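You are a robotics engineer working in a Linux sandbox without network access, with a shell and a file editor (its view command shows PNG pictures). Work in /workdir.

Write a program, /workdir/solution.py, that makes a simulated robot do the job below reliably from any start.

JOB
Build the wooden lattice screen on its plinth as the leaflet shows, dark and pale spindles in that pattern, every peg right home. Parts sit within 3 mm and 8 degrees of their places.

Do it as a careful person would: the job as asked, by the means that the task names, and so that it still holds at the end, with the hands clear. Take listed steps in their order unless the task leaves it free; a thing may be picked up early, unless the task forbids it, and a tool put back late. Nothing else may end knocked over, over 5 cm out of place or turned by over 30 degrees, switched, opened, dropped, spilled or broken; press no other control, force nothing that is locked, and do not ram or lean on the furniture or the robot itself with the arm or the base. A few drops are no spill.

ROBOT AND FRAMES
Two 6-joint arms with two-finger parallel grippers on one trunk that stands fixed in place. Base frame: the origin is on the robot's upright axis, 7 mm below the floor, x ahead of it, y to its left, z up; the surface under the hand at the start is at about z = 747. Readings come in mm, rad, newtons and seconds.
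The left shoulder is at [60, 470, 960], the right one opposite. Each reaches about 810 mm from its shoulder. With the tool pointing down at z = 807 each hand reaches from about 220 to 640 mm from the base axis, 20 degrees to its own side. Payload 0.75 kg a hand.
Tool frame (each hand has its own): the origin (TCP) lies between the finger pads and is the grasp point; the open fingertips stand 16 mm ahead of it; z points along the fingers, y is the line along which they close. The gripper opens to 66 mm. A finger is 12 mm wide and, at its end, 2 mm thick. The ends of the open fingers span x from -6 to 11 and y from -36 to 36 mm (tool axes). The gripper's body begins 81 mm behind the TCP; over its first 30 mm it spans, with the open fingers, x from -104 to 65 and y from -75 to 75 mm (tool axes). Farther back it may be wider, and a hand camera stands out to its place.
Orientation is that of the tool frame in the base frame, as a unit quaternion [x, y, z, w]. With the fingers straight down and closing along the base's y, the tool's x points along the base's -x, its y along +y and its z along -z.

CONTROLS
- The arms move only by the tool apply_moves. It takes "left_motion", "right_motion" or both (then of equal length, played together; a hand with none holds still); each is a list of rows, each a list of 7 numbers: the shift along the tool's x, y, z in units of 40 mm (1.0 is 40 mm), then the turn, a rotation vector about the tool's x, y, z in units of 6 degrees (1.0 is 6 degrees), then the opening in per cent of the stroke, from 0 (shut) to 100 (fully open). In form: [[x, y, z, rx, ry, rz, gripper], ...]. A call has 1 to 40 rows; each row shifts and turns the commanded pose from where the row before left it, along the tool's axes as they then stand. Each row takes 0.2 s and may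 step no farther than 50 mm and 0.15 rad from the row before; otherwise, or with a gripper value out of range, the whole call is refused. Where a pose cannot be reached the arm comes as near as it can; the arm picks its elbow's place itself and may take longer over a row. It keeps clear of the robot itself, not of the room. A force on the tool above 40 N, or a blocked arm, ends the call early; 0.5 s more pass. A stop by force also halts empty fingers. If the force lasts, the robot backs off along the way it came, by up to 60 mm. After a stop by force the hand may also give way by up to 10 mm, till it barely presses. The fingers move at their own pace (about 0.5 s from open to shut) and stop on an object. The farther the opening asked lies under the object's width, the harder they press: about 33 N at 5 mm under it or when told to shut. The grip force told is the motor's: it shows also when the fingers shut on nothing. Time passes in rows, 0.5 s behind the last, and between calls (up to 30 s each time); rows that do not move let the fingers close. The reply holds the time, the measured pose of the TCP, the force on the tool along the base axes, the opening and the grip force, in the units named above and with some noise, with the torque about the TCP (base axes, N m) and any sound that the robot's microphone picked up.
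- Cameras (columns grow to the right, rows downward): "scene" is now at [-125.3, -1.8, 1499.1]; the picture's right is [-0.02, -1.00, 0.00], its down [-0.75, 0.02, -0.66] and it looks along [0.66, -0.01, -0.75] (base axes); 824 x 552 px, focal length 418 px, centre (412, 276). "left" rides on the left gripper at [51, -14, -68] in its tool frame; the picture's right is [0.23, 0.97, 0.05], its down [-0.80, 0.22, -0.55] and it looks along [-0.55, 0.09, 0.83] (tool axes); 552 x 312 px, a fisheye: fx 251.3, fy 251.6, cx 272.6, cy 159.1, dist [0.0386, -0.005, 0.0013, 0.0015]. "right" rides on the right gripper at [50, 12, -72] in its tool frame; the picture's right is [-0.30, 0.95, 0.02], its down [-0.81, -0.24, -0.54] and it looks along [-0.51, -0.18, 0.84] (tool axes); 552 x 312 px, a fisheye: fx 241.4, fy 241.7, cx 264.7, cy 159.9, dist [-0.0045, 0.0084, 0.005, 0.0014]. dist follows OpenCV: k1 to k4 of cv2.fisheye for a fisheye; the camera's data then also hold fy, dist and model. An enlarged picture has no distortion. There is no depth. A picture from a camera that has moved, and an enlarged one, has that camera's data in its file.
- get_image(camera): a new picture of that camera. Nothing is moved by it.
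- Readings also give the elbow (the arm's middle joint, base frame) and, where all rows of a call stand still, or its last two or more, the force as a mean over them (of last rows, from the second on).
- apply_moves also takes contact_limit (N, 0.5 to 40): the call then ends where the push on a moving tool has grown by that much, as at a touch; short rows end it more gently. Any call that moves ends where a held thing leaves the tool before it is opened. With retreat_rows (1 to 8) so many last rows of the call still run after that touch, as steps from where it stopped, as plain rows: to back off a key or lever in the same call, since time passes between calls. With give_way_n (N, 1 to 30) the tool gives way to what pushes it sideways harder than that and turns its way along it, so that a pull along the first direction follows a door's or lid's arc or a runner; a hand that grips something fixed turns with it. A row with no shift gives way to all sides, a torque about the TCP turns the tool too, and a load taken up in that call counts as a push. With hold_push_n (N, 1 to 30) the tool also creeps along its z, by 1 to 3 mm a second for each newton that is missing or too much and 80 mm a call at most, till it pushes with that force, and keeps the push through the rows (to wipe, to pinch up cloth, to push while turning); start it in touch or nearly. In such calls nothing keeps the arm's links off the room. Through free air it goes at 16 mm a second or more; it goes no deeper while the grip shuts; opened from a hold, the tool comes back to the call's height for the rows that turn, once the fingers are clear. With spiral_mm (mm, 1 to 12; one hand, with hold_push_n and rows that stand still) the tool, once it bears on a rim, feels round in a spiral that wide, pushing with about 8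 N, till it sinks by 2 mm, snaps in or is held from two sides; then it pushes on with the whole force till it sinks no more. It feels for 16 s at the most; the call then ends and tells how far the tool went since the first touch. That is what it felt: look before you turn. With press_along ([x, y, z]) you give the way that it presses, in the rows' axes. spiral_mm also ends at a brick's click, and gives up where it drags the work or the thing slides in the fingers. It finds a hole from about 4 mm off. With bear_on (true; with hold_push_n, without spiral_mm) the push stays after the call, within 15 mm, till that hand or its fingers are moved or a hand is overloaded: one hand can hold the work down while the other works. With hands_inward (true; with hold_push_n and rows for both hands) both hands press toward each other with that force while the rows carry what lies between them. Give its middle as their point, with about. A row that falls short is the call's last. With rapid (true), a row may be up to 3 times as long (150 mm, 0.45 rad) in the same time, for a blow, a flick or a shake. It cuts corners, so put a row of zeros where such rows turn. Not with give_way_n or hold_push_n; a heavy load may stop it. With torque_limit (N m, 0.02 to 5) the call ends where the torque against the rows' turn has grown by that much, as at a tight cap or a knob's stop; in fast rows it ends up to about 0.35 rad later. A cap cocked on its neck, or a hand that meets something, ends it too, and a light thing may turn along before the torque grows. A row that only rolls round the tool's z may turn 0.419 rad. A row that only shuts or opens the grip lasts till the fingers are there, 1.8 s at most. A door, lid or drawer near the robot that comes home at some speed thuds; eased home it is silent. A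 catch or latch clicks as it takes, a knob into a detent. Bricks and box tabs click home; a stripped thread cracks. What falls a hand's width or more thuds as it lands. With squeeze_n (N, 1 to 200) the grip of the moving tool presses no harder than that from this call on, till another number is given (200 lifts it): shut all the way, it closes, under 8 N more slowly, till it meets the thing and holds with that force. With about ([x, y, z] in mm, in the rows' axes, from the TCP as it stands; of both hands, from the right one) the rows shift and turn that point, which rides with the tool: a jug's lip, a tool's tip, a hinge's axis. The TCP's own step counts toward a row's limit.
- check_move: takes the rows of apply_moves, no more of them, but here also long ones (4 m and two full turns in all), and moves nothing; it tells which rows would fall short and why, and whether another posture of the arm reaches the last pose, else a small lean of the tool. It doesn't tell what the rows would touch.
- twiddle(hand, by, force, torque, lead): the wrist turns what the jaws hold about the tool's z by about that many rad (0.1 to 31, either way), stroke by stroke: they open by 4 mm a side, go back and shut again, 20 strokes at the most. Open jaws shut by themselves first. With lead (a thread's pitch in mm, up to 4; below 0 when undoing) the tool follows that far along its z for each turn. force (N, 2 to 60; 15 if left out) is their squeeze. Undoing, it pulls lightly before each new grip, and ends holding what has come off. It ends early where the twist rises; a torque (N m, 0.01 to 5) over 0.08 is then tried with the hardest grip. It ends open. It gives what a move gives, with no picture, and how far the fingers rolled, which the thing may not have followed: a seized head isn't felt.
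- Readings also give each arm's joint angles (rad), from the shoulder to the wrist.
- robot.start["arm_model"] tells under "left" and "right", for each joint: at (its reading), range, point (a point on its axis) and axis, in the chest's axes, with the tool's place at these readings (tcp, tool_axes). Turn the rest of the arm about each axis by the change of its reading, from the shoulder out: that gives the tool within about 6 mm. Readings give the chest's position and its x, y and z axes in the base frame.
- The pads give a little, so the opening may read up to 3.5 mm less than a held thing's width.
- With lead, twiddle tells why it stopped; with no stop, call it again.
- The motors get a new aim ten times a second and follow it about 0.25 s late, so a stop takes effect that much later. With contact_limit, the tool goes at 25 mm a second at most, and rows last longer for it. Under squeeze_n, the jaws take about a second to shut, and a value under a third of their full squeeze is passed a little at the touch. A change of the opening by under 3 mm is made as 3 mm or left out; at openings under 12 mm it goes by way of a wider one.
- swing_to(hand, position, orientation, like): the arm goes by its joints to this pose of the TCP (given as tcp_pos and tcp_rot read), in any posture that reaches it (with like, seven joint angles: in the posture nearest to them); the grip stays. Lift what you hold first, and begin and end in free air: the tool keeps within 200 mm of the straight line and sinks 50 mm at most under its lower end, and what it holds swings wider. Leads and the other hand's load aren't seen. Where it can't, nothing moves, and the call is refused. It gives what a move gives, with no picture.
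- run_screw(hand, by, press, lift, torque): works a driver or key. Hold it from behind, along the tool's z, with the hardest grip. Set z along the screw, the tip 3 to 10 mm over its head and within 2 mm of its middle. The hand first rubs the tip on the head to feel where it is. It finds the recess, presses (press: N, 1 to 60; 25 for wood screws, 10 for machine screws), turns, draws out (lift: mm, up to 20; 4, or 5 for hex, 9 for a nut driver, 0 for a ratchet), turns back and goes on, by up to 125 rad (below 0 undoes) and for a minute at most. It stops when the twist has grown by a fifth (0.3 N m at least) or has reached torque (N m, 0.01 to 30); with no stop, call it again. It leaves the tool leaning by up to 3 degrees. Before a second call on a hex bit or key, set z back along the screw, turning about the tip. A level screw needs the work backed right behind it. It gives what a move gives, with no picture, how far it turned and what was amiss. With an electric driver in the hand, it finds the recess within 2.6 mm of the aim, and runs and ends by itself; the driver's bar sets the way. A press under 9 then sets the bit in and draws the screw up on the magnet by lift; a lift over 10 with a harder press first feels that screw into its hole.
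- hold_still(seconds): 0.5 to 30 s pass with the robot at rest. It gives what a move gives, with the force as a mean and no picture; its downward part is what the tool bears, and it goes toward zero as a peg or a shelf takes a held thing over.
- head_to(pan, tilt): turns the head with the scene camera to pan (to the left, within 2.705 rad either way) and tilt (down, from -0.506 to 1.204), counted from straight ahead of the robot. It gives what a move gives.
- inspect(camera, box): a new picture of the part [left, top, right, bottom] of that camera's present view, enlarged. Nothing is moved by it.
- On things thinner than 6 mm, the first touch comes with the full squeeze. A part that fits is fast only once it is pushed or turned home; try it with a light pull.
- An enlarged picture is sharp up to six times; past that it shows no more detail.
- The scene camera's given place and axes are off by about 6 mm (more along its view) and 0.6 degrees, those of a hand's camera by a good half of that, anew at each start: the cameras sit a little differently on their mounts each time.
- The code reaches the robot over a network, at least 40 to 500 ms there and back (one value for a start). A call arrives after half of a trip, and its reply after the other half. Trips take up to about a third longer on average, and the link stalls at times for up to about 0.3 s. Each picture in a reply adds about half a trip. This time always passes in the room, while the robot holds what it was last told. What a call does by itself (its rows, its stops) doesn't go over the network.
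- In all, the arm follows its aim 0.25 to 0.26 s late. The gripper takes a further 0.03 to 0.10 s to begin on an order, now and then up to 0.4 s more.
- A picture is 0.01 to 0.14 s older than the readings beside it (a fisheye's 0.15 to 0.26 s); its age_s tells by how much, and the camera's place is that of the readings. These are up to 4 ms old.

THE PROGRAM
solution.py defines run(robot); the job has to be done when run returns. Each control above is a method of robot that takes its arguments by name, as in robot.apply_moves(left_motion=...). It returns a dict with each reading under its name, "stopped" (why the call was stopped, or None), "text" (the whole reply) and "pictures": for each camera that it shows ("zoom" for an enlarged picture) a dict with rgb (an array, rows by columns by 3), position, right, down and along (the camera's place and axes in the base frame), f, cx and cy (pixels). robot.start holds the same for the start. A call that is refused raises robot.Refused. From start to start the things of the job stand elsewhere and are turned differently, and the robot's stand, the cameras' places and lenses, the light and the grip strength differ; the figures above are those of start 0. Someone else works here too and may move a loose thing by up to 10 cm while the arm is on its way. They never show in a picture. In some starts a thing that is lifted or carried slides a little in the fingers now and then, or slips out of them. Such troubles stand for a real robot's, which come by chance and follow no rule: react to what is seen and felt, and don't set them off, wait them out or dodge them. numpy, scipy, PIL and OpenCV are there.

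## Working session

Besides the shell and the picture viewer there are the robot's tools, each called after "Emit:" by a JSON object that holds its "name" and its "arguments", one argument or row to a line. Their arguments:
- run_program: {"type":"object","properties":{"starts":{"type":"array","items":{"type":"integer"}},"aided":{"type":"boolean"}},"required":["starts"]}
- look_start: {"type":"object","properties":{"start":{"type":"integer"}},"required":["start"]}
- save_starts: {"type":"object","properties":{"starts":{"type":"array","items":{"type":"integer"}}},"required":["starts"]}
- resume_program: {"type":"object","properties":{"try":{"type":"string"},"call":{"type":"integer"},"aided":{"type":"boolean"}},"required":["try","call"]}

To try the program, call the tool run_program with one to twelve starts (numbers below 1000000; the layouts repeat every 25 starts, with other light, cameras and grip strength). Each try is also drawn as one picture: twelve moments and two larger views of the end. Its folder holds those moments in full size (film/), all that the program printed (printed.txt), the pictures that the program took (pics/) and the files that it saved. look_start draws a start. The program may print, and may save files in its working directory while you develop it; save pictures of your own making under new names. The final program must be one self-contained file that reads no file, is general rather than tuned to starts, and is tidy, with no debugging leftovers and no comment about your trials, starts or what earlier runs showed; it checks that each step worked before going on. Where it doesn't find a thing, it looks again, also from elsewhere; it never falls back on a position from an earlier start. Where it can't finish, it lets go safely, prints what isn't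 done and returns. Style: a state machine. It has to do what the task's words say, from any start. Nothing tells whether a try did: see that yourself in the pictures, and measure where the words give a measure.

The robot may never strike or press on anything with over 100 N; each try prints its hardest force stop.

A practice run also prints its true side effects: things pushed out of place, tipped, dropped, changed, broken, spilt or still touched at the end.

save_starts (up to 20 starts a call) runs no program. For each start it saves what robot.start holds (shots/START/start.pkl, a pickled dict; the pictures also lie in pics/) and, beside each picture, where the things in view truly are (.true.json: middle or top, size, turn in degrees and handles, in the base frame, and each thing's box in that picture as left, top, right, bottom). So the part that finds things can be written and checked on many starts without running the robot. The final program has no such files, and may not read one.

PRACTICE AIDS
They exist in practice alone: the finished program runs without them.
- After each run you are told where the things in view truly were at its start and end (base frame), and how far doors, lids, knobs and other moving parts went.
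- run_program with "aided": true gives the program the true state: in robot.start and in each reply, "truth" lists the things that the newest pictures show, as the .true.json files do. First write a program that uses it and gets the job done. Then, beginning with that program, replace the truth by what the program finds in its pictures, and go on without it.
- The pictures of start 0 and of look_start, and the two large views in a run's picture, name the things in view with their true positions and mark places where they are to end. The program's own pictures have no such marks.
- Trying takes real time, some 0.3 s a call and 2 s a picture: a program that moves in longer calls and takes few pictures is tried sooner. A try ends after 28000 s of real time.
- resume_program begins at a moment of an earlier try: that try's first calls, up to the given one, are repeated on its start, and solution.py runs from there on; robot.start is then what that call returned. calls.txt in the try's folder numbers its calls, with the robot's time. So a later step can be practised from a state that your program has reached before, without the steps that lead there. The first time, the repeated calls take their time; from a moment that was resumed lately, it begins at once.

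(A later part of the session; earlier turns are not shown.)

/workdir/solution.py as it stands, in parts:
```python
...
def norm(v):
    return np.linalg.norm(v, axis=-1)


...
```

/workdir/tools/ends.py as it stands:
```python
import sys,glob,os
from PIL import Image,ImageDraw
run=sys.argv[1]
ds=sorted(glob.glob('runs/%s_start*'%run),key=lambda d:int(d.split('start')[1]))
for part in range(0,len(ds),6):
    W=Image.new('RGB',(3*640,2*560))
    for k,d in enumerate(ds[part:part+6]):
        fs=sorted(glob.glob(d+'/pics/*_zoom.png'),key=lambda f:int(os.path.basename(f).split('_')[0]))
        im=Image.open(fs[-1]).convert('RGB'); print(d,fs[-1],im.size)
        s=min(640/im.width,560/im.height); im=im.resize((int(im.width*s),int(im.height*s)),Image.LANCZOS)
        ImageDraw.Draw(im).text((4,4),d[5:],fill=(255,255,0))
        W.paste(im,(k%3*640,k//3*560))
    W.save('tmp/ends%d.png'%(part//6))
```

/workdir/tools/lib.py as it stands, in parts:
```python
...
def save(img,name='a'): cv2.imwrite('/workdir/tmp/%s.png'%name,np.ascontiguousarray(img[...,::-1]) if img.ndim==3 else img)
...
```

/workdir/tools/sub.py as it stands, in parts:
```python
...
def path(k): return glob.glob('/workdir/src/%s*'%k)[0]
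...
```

View /workdir/tmp/ends0.png

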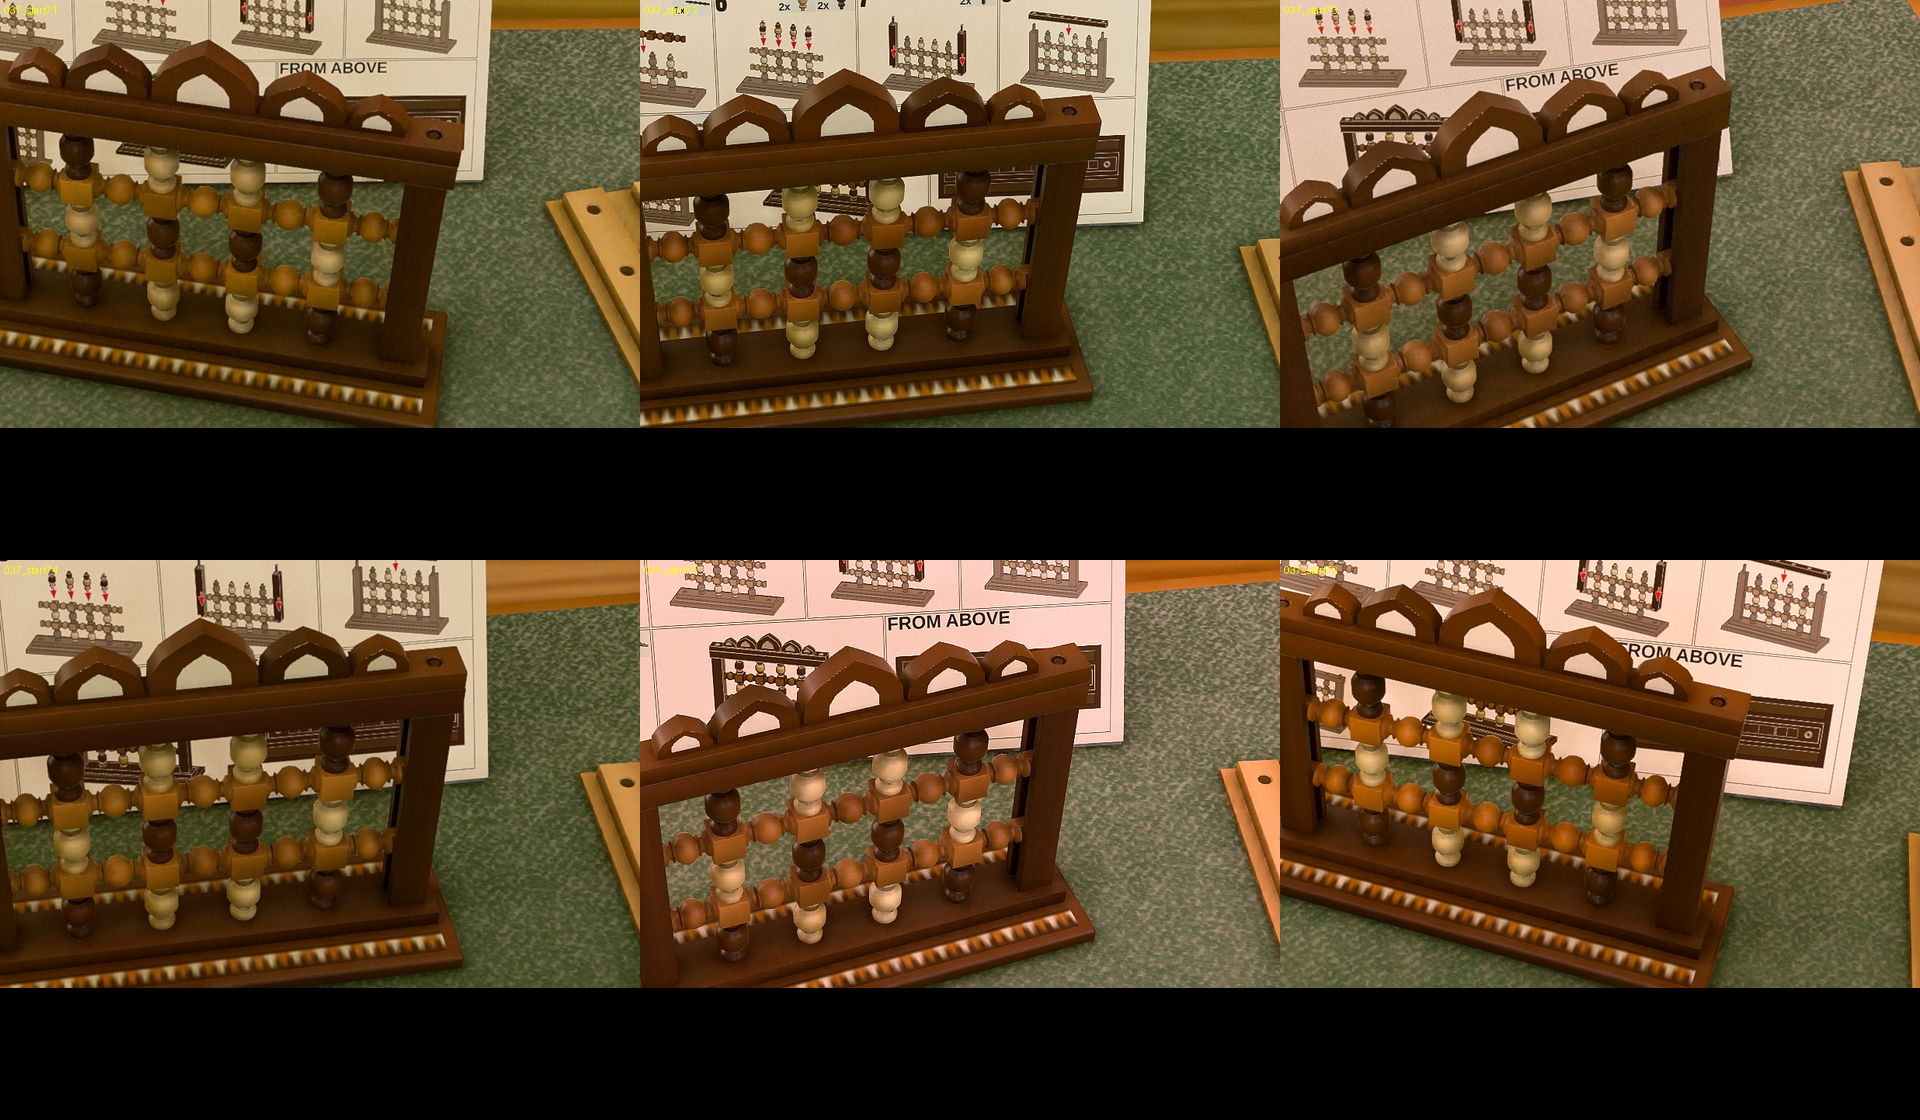

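View /workdir/tmp/ends1.png

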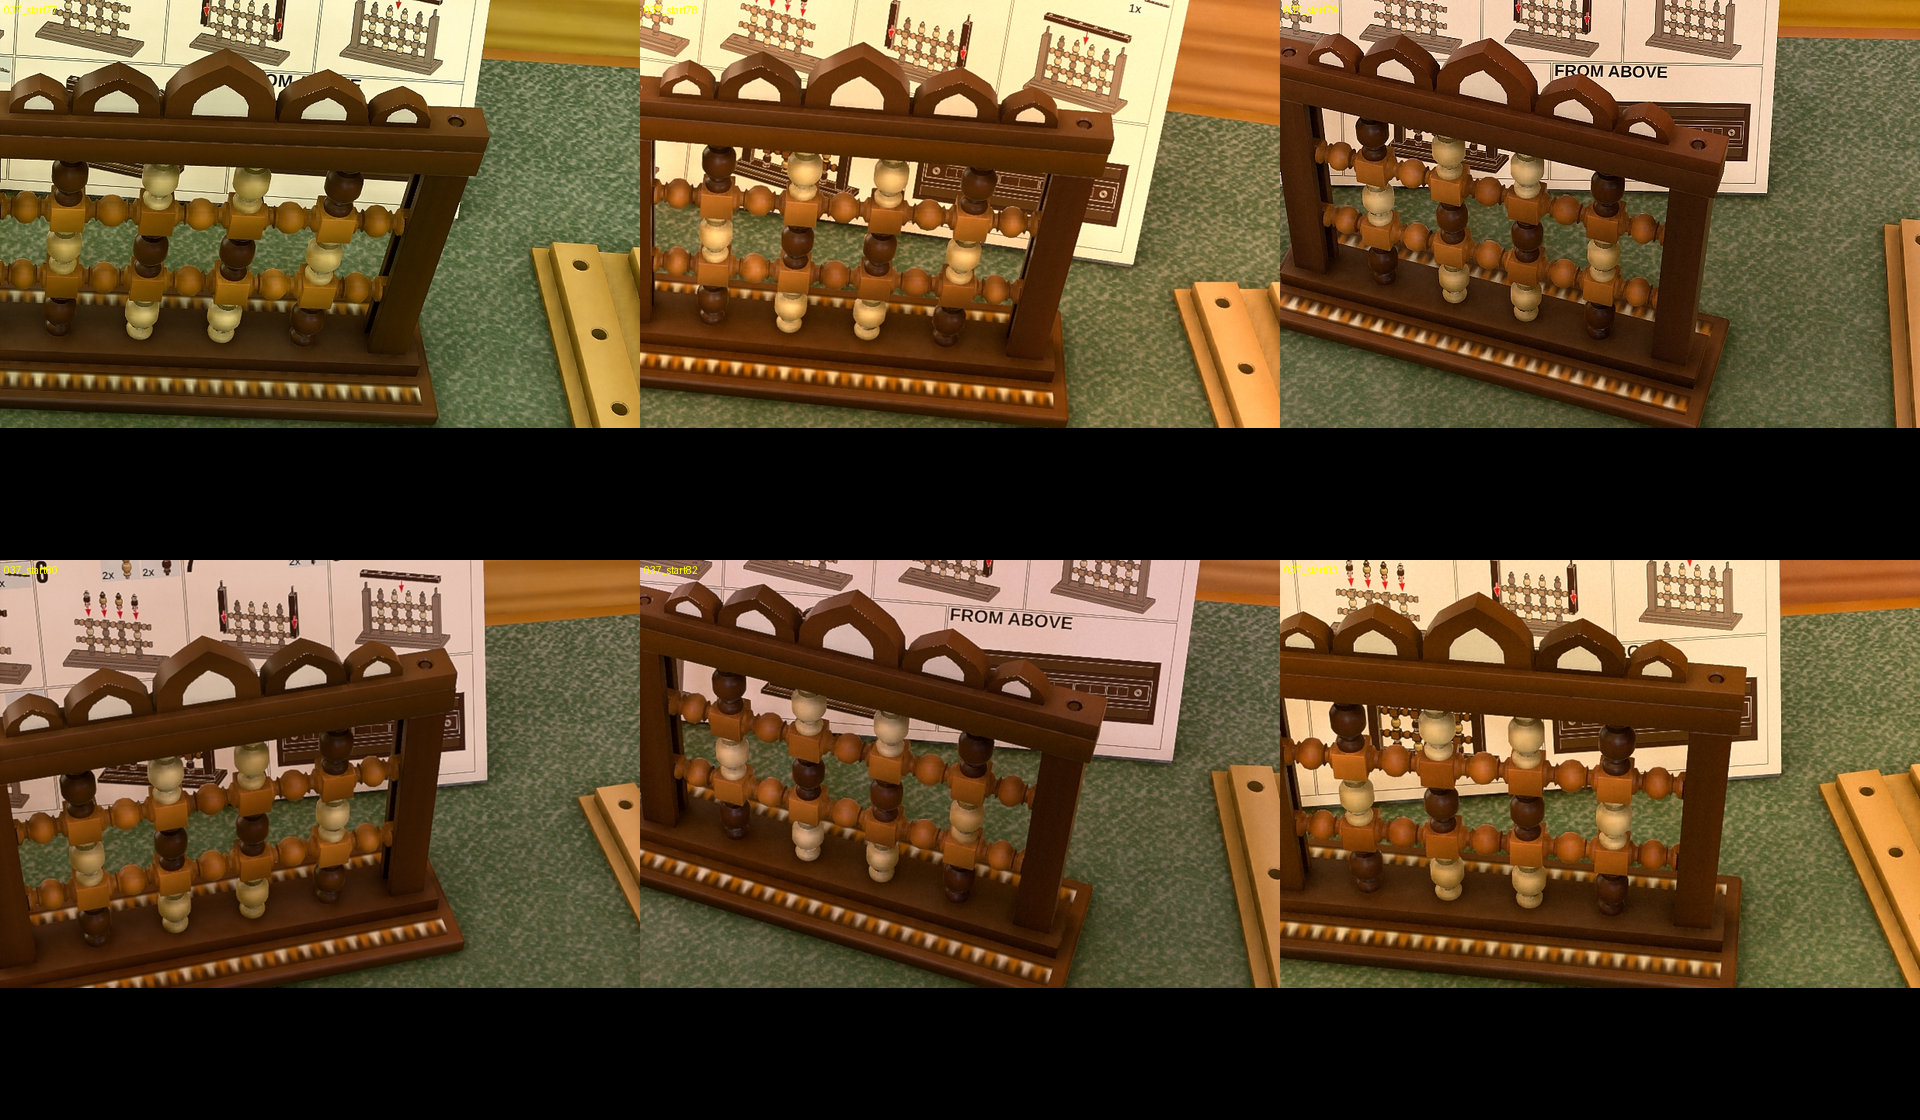

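```bash
cd /workdir && sed -i 's/fs\[-1\]/fs[int(sys.argv[2])]/g; s/2\*560/2*430/; s/k\/\/3\*560/k\/\/3*430/' tools/ends.py && python3 tools/ends.py 037 -2 >/dev/null && cat > tools/measure.py <<'E'
import sys,numpy as np
# each line: start | plinth x y z turn | stile x y z turn (2) | bars x y z turn (2) | spindles tone x y z
for line in open(sys.argv[1]):
    f=[p.split() for p in line.strip().split('|')]
    P=np.array(f[1],float); S=np.array(f[2],float).reshape(2,4); B=np.array(f[3],float).reshape(2,4)
    sp=[(f[4][i],np.array(f[4][i+1:i+4],float)) for i in range(0,len(f[4]),4)]
    d=S[0,:2]-S[1,:2]; s=np.linalg.norm(d)/260; u=d/np.linalg.norm(d)
    ang=np.degrees(np.arctan2(u[1],u[0])); off=lambda a:abs((a-P[3]+90)%180-90)
    z0=P[2]-12*s
    at=lambda x,z:np.r_[P[:2]+u*x*s,z0+z*s]
    e=[np.linalg.norm(S[0,:3]-at(130,112.5)),np.linalg.norm(S[1,:3]-at(-130,112.5))]
    e+=[min(np.linalg.norm(b[:3]-at(0,z)) for z in(74,134)) for b in B]
    pat=['dppd','pddp','dppd']; used=set()
    for t,p in sp:
        m,k=min((np.linalg.norm(p-at(x,44+60*r)),(r,c)) for r in range(3) for c,x in enumerate((-78,-26,26,78)) if pat[r][c]==t)
        e.append(m); used.add(k)
    print(f[0][0],'scale %.3f'%s,'worst %.1f mm'%max(e),'worst turn %.0f deg'%max(off(a) for a in [*S[:,3],*B[:,3],ang]),'places',len(used))
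E
cat > tmp/t037.txt <<'E'
71|485 -9 762 -102|510 115 860 -101 460 -133 860 78|484 -10 822 -102 484 -10 880 -102|d 469 -84 793 p 490 15 793 p 489 15 910 d 479 -35 851 p 469 -84 851 d 500 65 793 d 469 -84 910 p 479 -34 910 d 500 65 910 p 500 65 851 p 479 -34 793
72|472 -14 764 97|456 109 860 -83 488 -137 860 97|472 -14 879 97 472 -14 822 97|d 475 -38 851 p 469 11 908 p 462 60 851 d 481 -87 908 p 481 -87 851 d 462 60 794 d 462 60 908 p 475 -38 908 d 481 -88 794 p 469 11 794 p 475 -38 794
73|459 39 760 -63|401 154 860 -63 516 -75 860 117|459 39 821 116 459 39 880 117|d 447 62 851 p 470 16 792 p 447 62 792 d 424 108 792 p 493 -30 851 d 493 -30 910 d 470 16 851 p 470 16 910 d 493 -30 792 p 424 108 851 p 447 61 910
74|519 9 766 -81|500 136 866 -80 538 -118 866 99|519 9 827 99 519 9 886 99|d 515 34 857 p 515 34 916 p 508 85 857 d 531 -67 916 p 523 -16 798 d 523 -17 857 d 531 -67 798 p 523 -17 916 d 507 85 916 p 515 35 798 p 531 -67 857
75|482 -7 768 -71|442 108 864 -70 522 -123 864 110|482 -7 883 109 482 -8 827 -71|d 490 -31 855 p 490 -31 911 p 458 62 855 d 506 -77 911 p 506 -77 855 d 458 62 911 d 474 16 855 p 474 16 798 d 506 -77 798 p 474 16 911 p 490 -31 798
76|513 -31 754 -110|556 89 853 -109 470 -151 853 69|513 -32 873 70 513 -31 814 70|d 521 -7 844 p 521 -7 903 p 539 41 844 d 487 -103 785 p 504 -55 785 d 539 41 903 d 487 -104 903 p 487 -104 844 d 504 -55 844 p 522 -7 785 p 504 -55 903
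77|476 -135 760 -92|482 -5 861 -92 471 -265 861 87|476 -135 822 -93 476 -135 882 -93|d 473 -213 912 p 480 -57 852 p 475 -161 912 d 473 -213 792 p 475 -161 792 d 477 -109 852 d 480 -57 792 p 478 -109 912 d 475 -161 852 p 473 -213 852 p 478 -109 792
78|542 -109 757 -97|558 17 856 -98 527 -236 856 82|542 -110 817 83 542 -110 876 83|d 552 -34 788 p 551 -34 847 p 533 -186 847 d 545 -84 847 p 545 -84 788 d 552 -34 906 d 533 -186 788 p 545 -85 906 d 539 -135 847 p 539 -135 906 p 539 -135 788
79|522 20 752 72|560 134 846 -109 484 -94 846 72|522 20 865 71 522 20 809 71|d 514 -3 837 p 529 42 782 p 514 -3 782 d 545 88 892 p 498 -49 837 d 545 88 782 d 499 -49 782 p 545 88 837 d 499 -49 892 p 529 43 892 p 514 -3 892
80|491 22 769 -76|460 147 868 -76 522 -102 868 104|491 22 889 104 491 22 830 104|d 498 -3 859 p 497 -3 918 p 497 -3 800 d 509 -53 918 p 510 -53 859 d 485 47 859 d 510 -53 800 p 485 47 800 d 472 97 918 p 472 96 859 p 485 47 918
82|485 -23 752 -110|528 96 850 -109 442 -142 850 71|485 -23 870 -110 485 -23 812 70|d 511 48 900 p 511 48 841 p 459 -94 841 d 459 -94 783 p 494 1 783 d 494 1 841 d 511 49 783 p 476 -47 783 d 459 -95 900 p 493 1 900 p 476 -47 900
83|559 45 758 -97|574 174 859 -96 544 -83 859 83|559 46 819 -97 559 46 879 -97|d 556 20 849 p 556 20 909 p 556 20 789 d 550 -32 789 p 549 -31 849 d 562 72 849 d 568 123 909 p 568 123 849 d 550 -31 909 p 562 71 789 p 562 71 909
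E
python3 tools/measure.py tmp/t037.txt; sed -n 915,960p solution.py; grep -n "\.share" solution.py
```

```text
71 scale 0.973 worst 1.6 mm worst turn 1 deg places 11
72 scale 0.954 worst 1.4 mm worst turn 0 deg places 11
73 scale 0.986 worst 1.2 mm worst turn 1 deg places 11
74 scale 0.988 worst 0.7 mm worst turn 1 deg places 11
75 scale 0.940 worst 1.6 mm worst turn 1 deg places 11
76 scale 0.981 worst 1.2 mm worst turn 1 deg places 11
77 scale 1.001 worst 0.9 mm worst turn 1 deg places 11
78 scale 0.980 worst 1.3 mm worst turn 1 deg places 11
79 scale 0.924 worst 1.3 mm worst turn 1 deg places 11
80 scale 0.987 worst 1.2 mm worst turn 0 deg places 11
82 scale 0.973 worst 0.7 mm worst turn 1 deg places 11
83 scale 0.995 worst 1.6 mm worst turn 1 deg places 11
        u, v = (np.clip(w * 0.5 + 0.5, 0, n - 1).astype(np.int32) for w, n in ((u, columns), (v, rows)))
        return self.maps[radius].take((bins[..., None] * rows + v) * columns + u)


class Sight:
    """The outline of a shape in one view, and how it moves with the unknowns of a fit."""

    def __init__(self, view, shape, pose_of, solids, x):
        self.view, self.shape, self.x = view, shape, x
        pose = pose_of(x)
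        points, tangents = shape.outline(local(pose, view.eye))
        seen = view.inside(view.project(carry(pose, points)), 4)
        seen[seen] = ~hidden(carry(pose, points[seen]), view.eye, np.vstack([solids, view.solids]))
        points, tangents, self.share = points[seen], tangents[seen], seen.mean()
        self.pixels, slope = jacobian(lambda x: view.project(carry(pose_of(x), points)).ravel(), x)
        self.pixels, self.slope = self.pixels.reshape(-1, 2), slope.reshape(-1, 2, len(x))
        self.along = unit(view.project(carry(pose, points + 0.1 * tangents)) - self.pixels)
        self.normals = self.along[:, ::-1] * [1, -1]
        self.zoom = view.f / np.median(np.r_[norm(carry(pose, points) - view.eye), norm(pose[:3, 3] - view.eye)])

    def scores(self, xs, radius):
        """The summed clearness of the edges under the outline, for many values of the unknowns."""
        some = slice(None, None, len(self.pixels) // 120 + 1)
        steps = np.float32(xs - self.x).T
        u, v = (np.float32(self.pixels[some, k, None]) + np.float32(self.slope[some, k]) @ steps for k in (0, 1))
        return self.view.edges.near(u, v, self.normals[some], radius).sum(0) * some.step / 255

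    def find_edges(self, search):
        """The clearest edges across the outline at each of its points: their offsets and their clearness."""
        offsets = np.arange(-search - 2, search + 3)
        grid = self.pixels[:, None] + offsets[:, None] * self.normals[:, None]
        colours = sum(cv2.remap(self.view.edges.tones, np.float32(grid + k * self.along[:, None]), None,
                                cv2.INTER_LINEAR, borderMode=cv2.BORDER_REPLICATE) for k in (-2, 0, 2)) / 3
        steep = norm(colours[:, 2:] - colours[:, :-2])
        three = np.array([steep[:, :-2], steep[:, 1:-1], steep[:, 2:]])
        floor = 0.015 + 1.5 * np.percentile(steep, 40, axis=1, keepdims=True)
        clear = np.where(three.argmax(0) == 1, three[1] ** 2 / (three[1] ** 2 + floor ** 2), 0)
        clear *= np.sqrt(three[1] / (cv2.dilate(three[1], np.ones((1, 9))) + 1e-6))
        best = np.argsort(-clear, axis=1)[:, :4]
        self.offsets = np.take_along_axis(offsets[2:-2] + np.clip(peak_offset(three), -1, 1), best, 1)
        self.clear = np.take_along_axis(clear, best, 1)
        self.rate = (self.slope * self.normals[..., None]).sum(1)

    def misses(self, x, tolerance):
        """For each point, how far off its likeliest edge is, and how much that counts."""
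        miss = self.offsets - (self.rate @ (x - self.x))[:, None]
928:        points, tangents, self.share = points[seen], tangents[seen], seen.mean()
1037:        self.share = max((sight.share for sight in self.sights), default=0.0)
1343:    if fit.quality < SURE[kind] - 0.12 or fit.share < 0.45:
1495:        if fit.quality > SURE["spindle"] and fit.share > 0.3 and not overlaps(found, known):
2010:                part.pose, place.filled = fit.pose, (seated and fit.quality > 0.48) or fit.share < 0.2
2038:        if fit.quality > 0.58 and fit.share > 0.4 and not overlaps(part, self.loose):
2047:            if fit.quality > SURE[thing.kind] - 0.1 or fit.share < 0.3:
```

View /workdir/tmp/ends0.png

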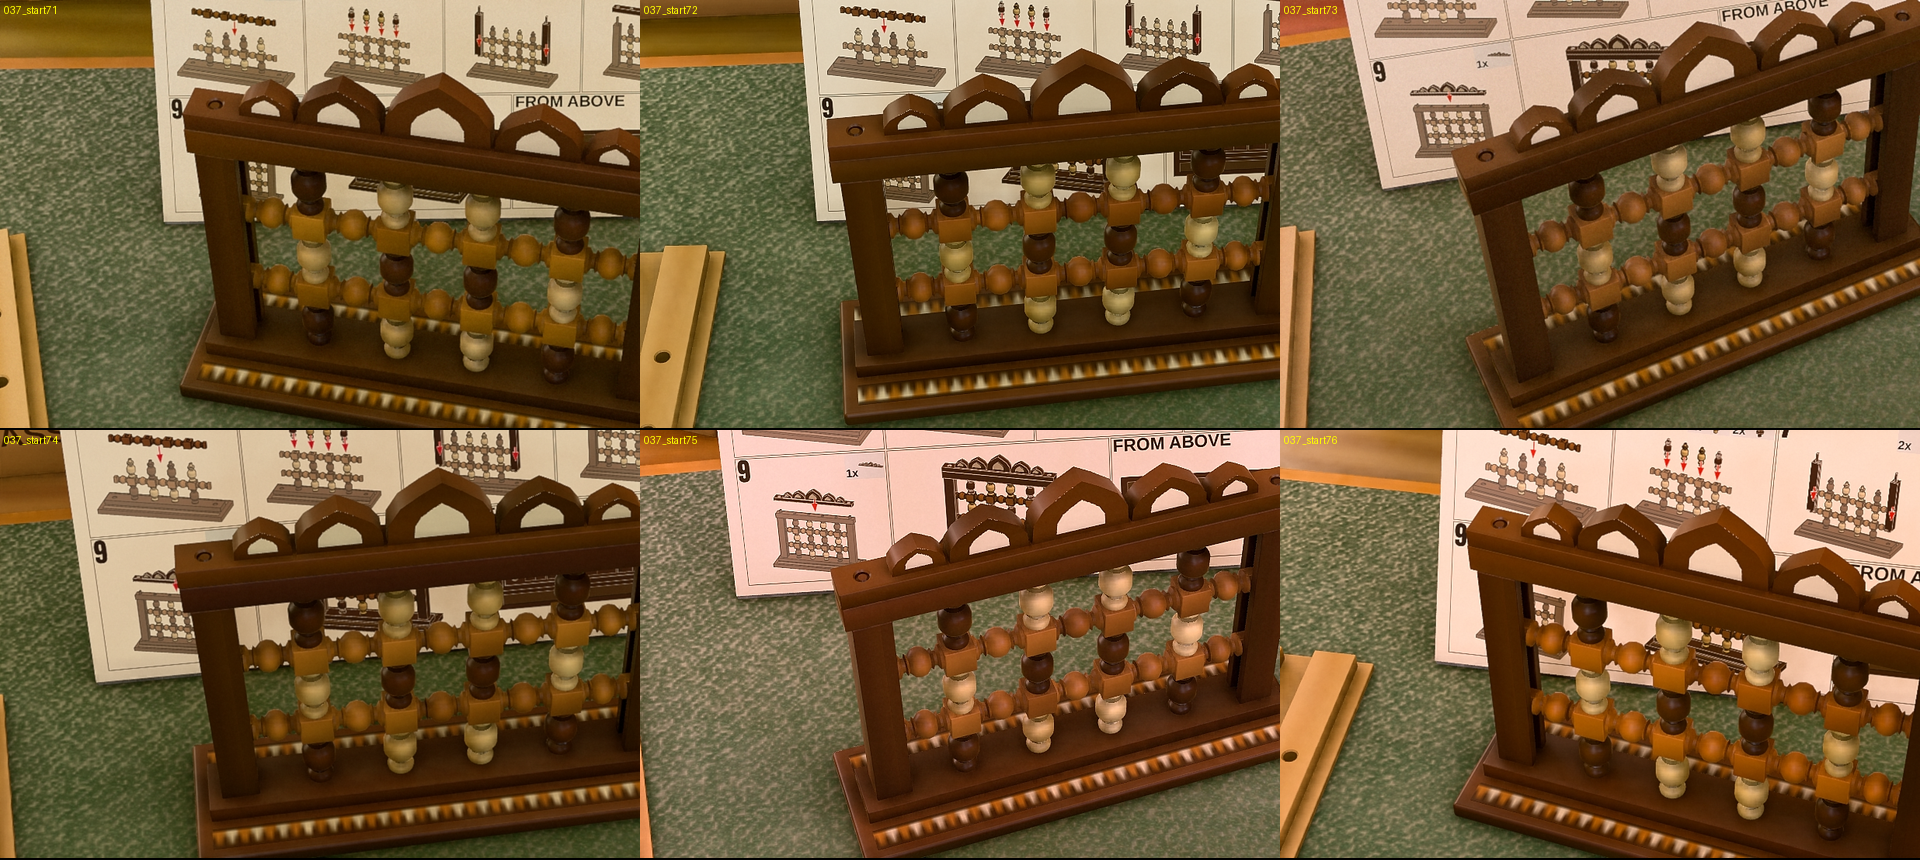

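View /workdir/tmp/ends1.png

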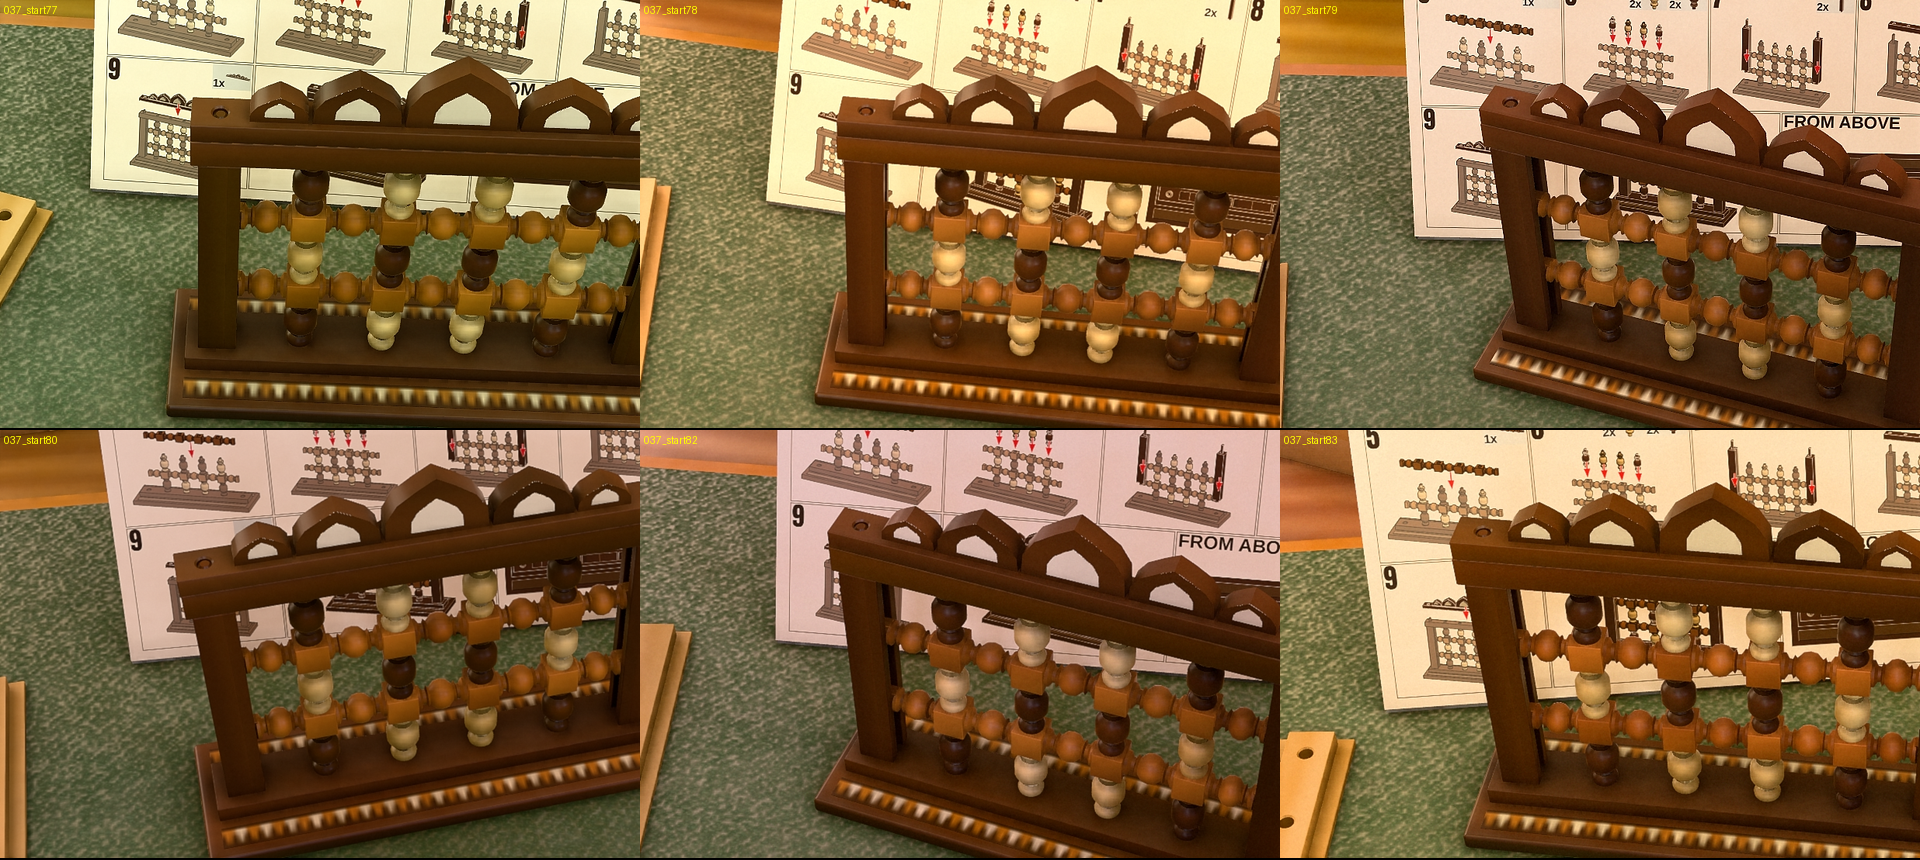

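```bash
cd /workdir; sed -n 985,1045p solution.py; head -c 1500 runs/037_start73/calls.txt; cat tools/v.py
```

```text
def search(subjects, x, free=1.0):
    """Tries many values of the free unknowns at random, and then others ever closer round the best of them."""
    sights, dice = sights_of(subjects, x), np.random.default_rng(0)
    if not sights:
        return x
    moves = free * np.sqrt(np.max([(sight.slope ** 2).sum(1).mean(0) for sight in sights], 0)) + 1e-6
    count = sum(len(sight.pixels) for sight in sights)
    xs = np.vstack([x, x + 1.2 * free * dice.normal(size=(2500, len(x)))])
    for radius in (13, 13, 6, 6, 3, 3)[0 if moves.max() > 20 else 2:]:
        score = sum(sight.scores(xs, radius) for sight in sights) / count
        best = xs[np.argsort(0.002 * (xs ** 2).sum(1) - score)[:30]]
        jitter = free * np.minimum(0.5 * radius / moves, 0.5)
        xs = np.vstack([best, np.repeat(best, 25, 0) + jitter * dice.normal(size=(750, len(x)))])
    return best[0]


def refine(subjects, x):
    """Draws the outlines onto the edges near them. Returns the unknowns and the sights, each with its weights."""
    for tolerances in ((5, 4, 3, 2), (2, 1.5, 1.5, 1.5)):
        sights = sights_of(subjects, x)
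        for sight in sights:
            sight.find_edges(9)
        for tolerance in tolerances:
            normal, pull = np.eye(len(x)), -x
            for sight in sights:
                miss, weight = sight.misses(x, tolerance)
                weighed = sight.rate.T * weight / (1.5 + 0.25 * sight.zoom) ** 2
                normal, pull = normal + weighed @ sight.rate, pull + weighed @ miss
            x = x + np.linalg.solve(normal, pull)
    for sight in sights:
        sight.weights = sight.misses(x, 2.5)[1]
    return x, sights


def quality_of(sights):
    """The share of some outlines that lies on edges."""
    return np.concatenate([[0.0], *(sight.weights for sight in sights)]).mean()


class Fit:
    """The pose in which a shape's outline lies best on the edges in some views, and the share of it in sight."""

    def __init__(self, shape, start, spread, views, solids=np.zeros((0, 6, 4)), about=None):
        doubt = Doubt(start if about is None else about, spread)
        subjects = [(view, shape, lambda x: doubt(x) @ start, solids) for view in views
                    if view.inside(view.project(carry(start, shape.skin))).mean() > 0.1]
        x, self.sights = refine(subjects, search(subjects, np.zeros(doubt.size)))
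        self.pose = doubt(x) @ start
        self.growth = norm(self.pose[:3, 0])
        self.pose[:3, :3] /= self.growth
        self.quality = quality_of(self.sights)
        self.share = max((sight.share for sight in self.sights), default=0.0)


class Group:
    """Several things as one shape, in the base frame."""

    def __init__(self, things):
        self.things = things
        self.skin = np.vstack([thing.skin for thing in things])
1 1.3 s swing_to
2 3.0 s swing_to
3 4.8 s swing_to
4 7.2 s swing_to
5 8.5 s head_to
6 9.8 s hold_still
7 10.1 s get_image
8 10.5 s inspect
9 11.0 s inspect
10 11.4 s inspect
11 11.9 s inspect
12 12.3 s inspect
13 12.8 s inspect
14 13.2 s inspect
15 13.7 s inspect
16 16.1 s swing_to
17 17.3 s hold_still
18 17.6 s inspect
19 19.6 s swing_to
20 20.9 s hold_still
21 21.1 s inspect
22 23.0 s swing_to
23 24.2 s swing_to
24 25.5 s hold_still
25 25.8 s inspect
26 32.8 s apply_moves
27 33.8 s swing_to
28 34.9 s swing_to
29 36.2 s hold_still
30 36.5 s inspect
31 38.5 s swing_to
32 40.0 s swing_to
33 41.3 s hold_still
34 41.6 s inspect
35 43.7 s swing_to
36 45.1 s hold_still
37 45.4 s inspect
38 53.3 s apply_moves
39 54.3 s swing_to
40 55.5 s swing_to
41 56.8 s hold_still
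42 57.1 s inspect
43 59.3 s swing_to
44 60.5 s swing_to
45 61.7 s hold_still
46 62.0 s inspect
47 64.3 s swing_to
48 70.7 s swing_to
49 72.0 s hold_still
50 72.3 s inspect
51 74.6 s swing_to
52 75.9 s hold_still
53 76.2 s inspect
54 82.3 s apply_moves
55 83.4 s swing_to
56 84.7 s hold_still
57 84.9 s inspect
58 91.3 s apply_moves
59 92.5 s swing_to
60 93.8 s hold_still
61 94.1 s inspect
62 96.1 s swing_to
63 97.4 s hold_still
64 97.7 s inspect
65 100.3 s swing_to
66 102.9 s swing_to
67 104.2 s hold_still
68 104.5 s inspect
69 106.8 s swing_to
70 108.0 s hold_still
71 108.3 s inspect
72 114.8 s apply_moves
73 115.8 s swing_to
74 117.1 s hold_still
75 117.4 s inspect
76 124.2 s apply_moves
77 125.2 s swing_to
78 126.6 s # v.py run lo hi [size] [cols]: the pictures between two calls
import sys
exec(open('/workdir/tools/lib.py').read())
d=sys.argv[1]; lo,hi=int(sys.argv[2]),int(sys.argv[3]); s=int(sys.argv[4]) if len(sys.argv)>4 else 400
ims=[]
for n,name,kw,r in records(d):
    if isinstance(r,dict) and lo<=n<=hi and name=='inspect':
        p=pic(d,n); ims.append(cv2.putText(cv2.resize(p,(s,int(s*p.shape[0]/p.shape[1]))),str(n),(5,20),0,.7,(255,255,0)))
save(tile(ims,int(sys.argv[5]) if len(sys.argv)>5 else 4))
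```

View /workdir/runs/037_start73/film.png

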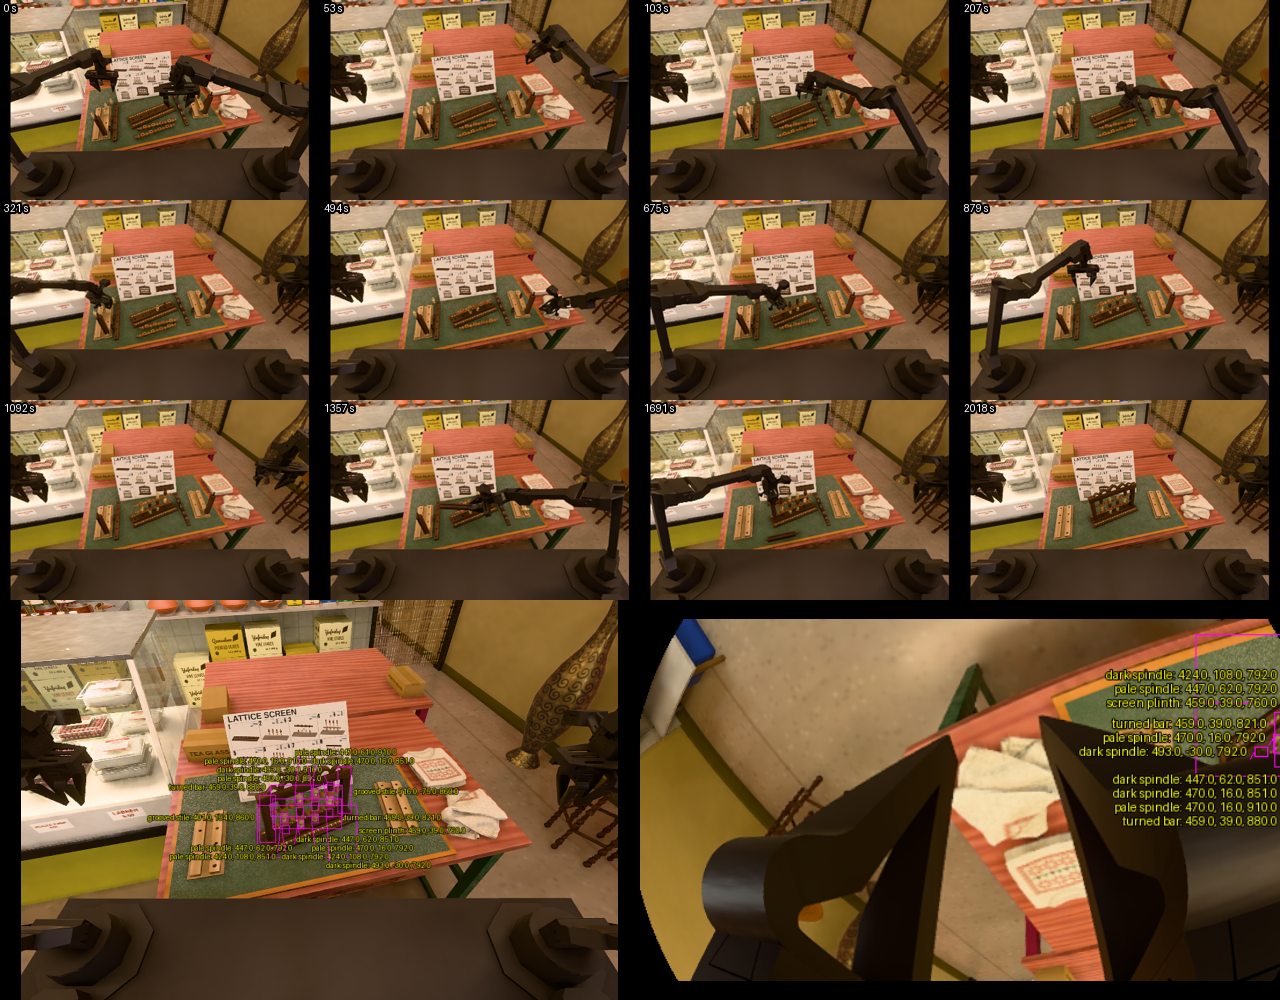

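```bash
cd /workdir && cat > tools/rc.py <<'E'
# rc.py run : where mosaics were taken
import sys,glob,os,json
d='runs/'+sys.argv[1]
C=[l.split() for l in open(d+'/calls.txt')]
fs=sorted(glob.glob(d+'/pics/*_zoom.png'),key=lambda f:int(os.path.basename(f).split('_')[0]))
ins=[c for c in C if c[3]=='inspect']
print(len(ins),len(fs))
k=0;run=0
for c in C:
    if c[3]=='inspect': run+=1;k+=1
    else:
        if run>=6: print('mosaic ends before call',c[0],c[1],'s; zoom index',k-run,run)
        run=0
if len(sys.argv)>2:
    from PIL import Image,ImageDraw
    idx=[int(a) for a in sys.argv[2:]]
    W=Image.new('RGB',(4*450,((len(idx)+3)//4)*302))
    for j,i in enumerate(idx):
        im=Image.open(fs[i]).convert('RGB'); im.thumbnail((450,302)); ImageDraw.Draw(im).text((4,4),'%d call %s %ss'%(i,ins[i][0],ins[i][1]),fill=(255,255,0)); W.paste(im,(j%4*450,j//4*302))
    W.save('tmp/a.png')
E
python3 tools/rc.py 037_start73; python3 tools/rc.py 037_start75; python3 tools/rc.py 037_start74; sed -n 975,984p solution.py
```

```text
456 456
mosaic ends before call 16 16.1 s; zoom index 0 8
mosaic ends before call 93 176.3 s; zoom index 26 9
mosaic ends before call 187 289.1 s; zoom index 59 10
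mosaic ends before call 593 855.9 s; zoom index 191 10
mosaic ends before call 685 1026.1 s; zoom index 226 10
mosaic ends before call 728 1131.9 s; zoom index 244 10
mosaic ends before call 767 1215.8 s; zoom index 262 10
mosaic ends before call 811 1328.3 s; zoom index 280 10
mosaic ends before call 923 1524.2 s; zoom index 318 8
317 317
mosaic ends before call 16 12.1 s; zoom index 0 8
mosaic ends before call 93 161.7 s; zoom index 26 9
mosaic ends before call 588 728.9 s; zoom index 185 10
336 336
mosaic ends before call 16 16.3 s; zoom index 0 8
mosaic ends before call 92 183.6 s; zoom index 26 9
mosaic ends before call 507 792.3 s; zoom index 153 10
    def __call__(self, x):
        step = self.basis @ x
        return self.about @ frame(turn(step[3:6]) * (1 + step[6]), step[:3]) @ self.back


def sights_of(subjects, x):
    """The sights worth having of some subjects, each a view, a shape, its pose by the unknowns, and solids."""
    sights = [Sight(*subject, x) for subject in subjects]
    return [sight for sight in sights if len(sight.pixels) >= 10]
```

```bash
cd /workdir && python3 tools/rc.py 037_start73 55 56 57 58 189 190 201 202 203 204 205 206 224 225 240 241 && cp tmp/a.png tmp/b.png && python3 tools/rc.py 037_start75 181 182 183 184 197 198 199 200 201 202 203 204
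```

```text
456 456
mosaic ends before call 16 16.1 s; zoom index 0 8
mosaic ends before call 93 176.3 s; zoom index 26 9
mosaic ends before call 187 289.1 s; zoom index 59 10
mosaic ends before call 593 855.9 s; zoom index 191 10
mosaic ends before call 685 1026.1 s; zoom index 226 10
mosaic ends before call 728 1131.9 s; zoom index 244 10
mosaic ends before call 767 1215.8 s; zoom index 262 10
mosaic ends before call 811 1328.3 s; zoom index 280 10
mosaic ends before call 923 1524.2 s; zoom index 318 8
317 317
mosaic ends before call 16 12.1 s; zoom index 0 8
mosaic ends before call 93 161.7 s; zoom index 26 9
mosaic ends before call 588 728.9 s; zoom index 185 10
```

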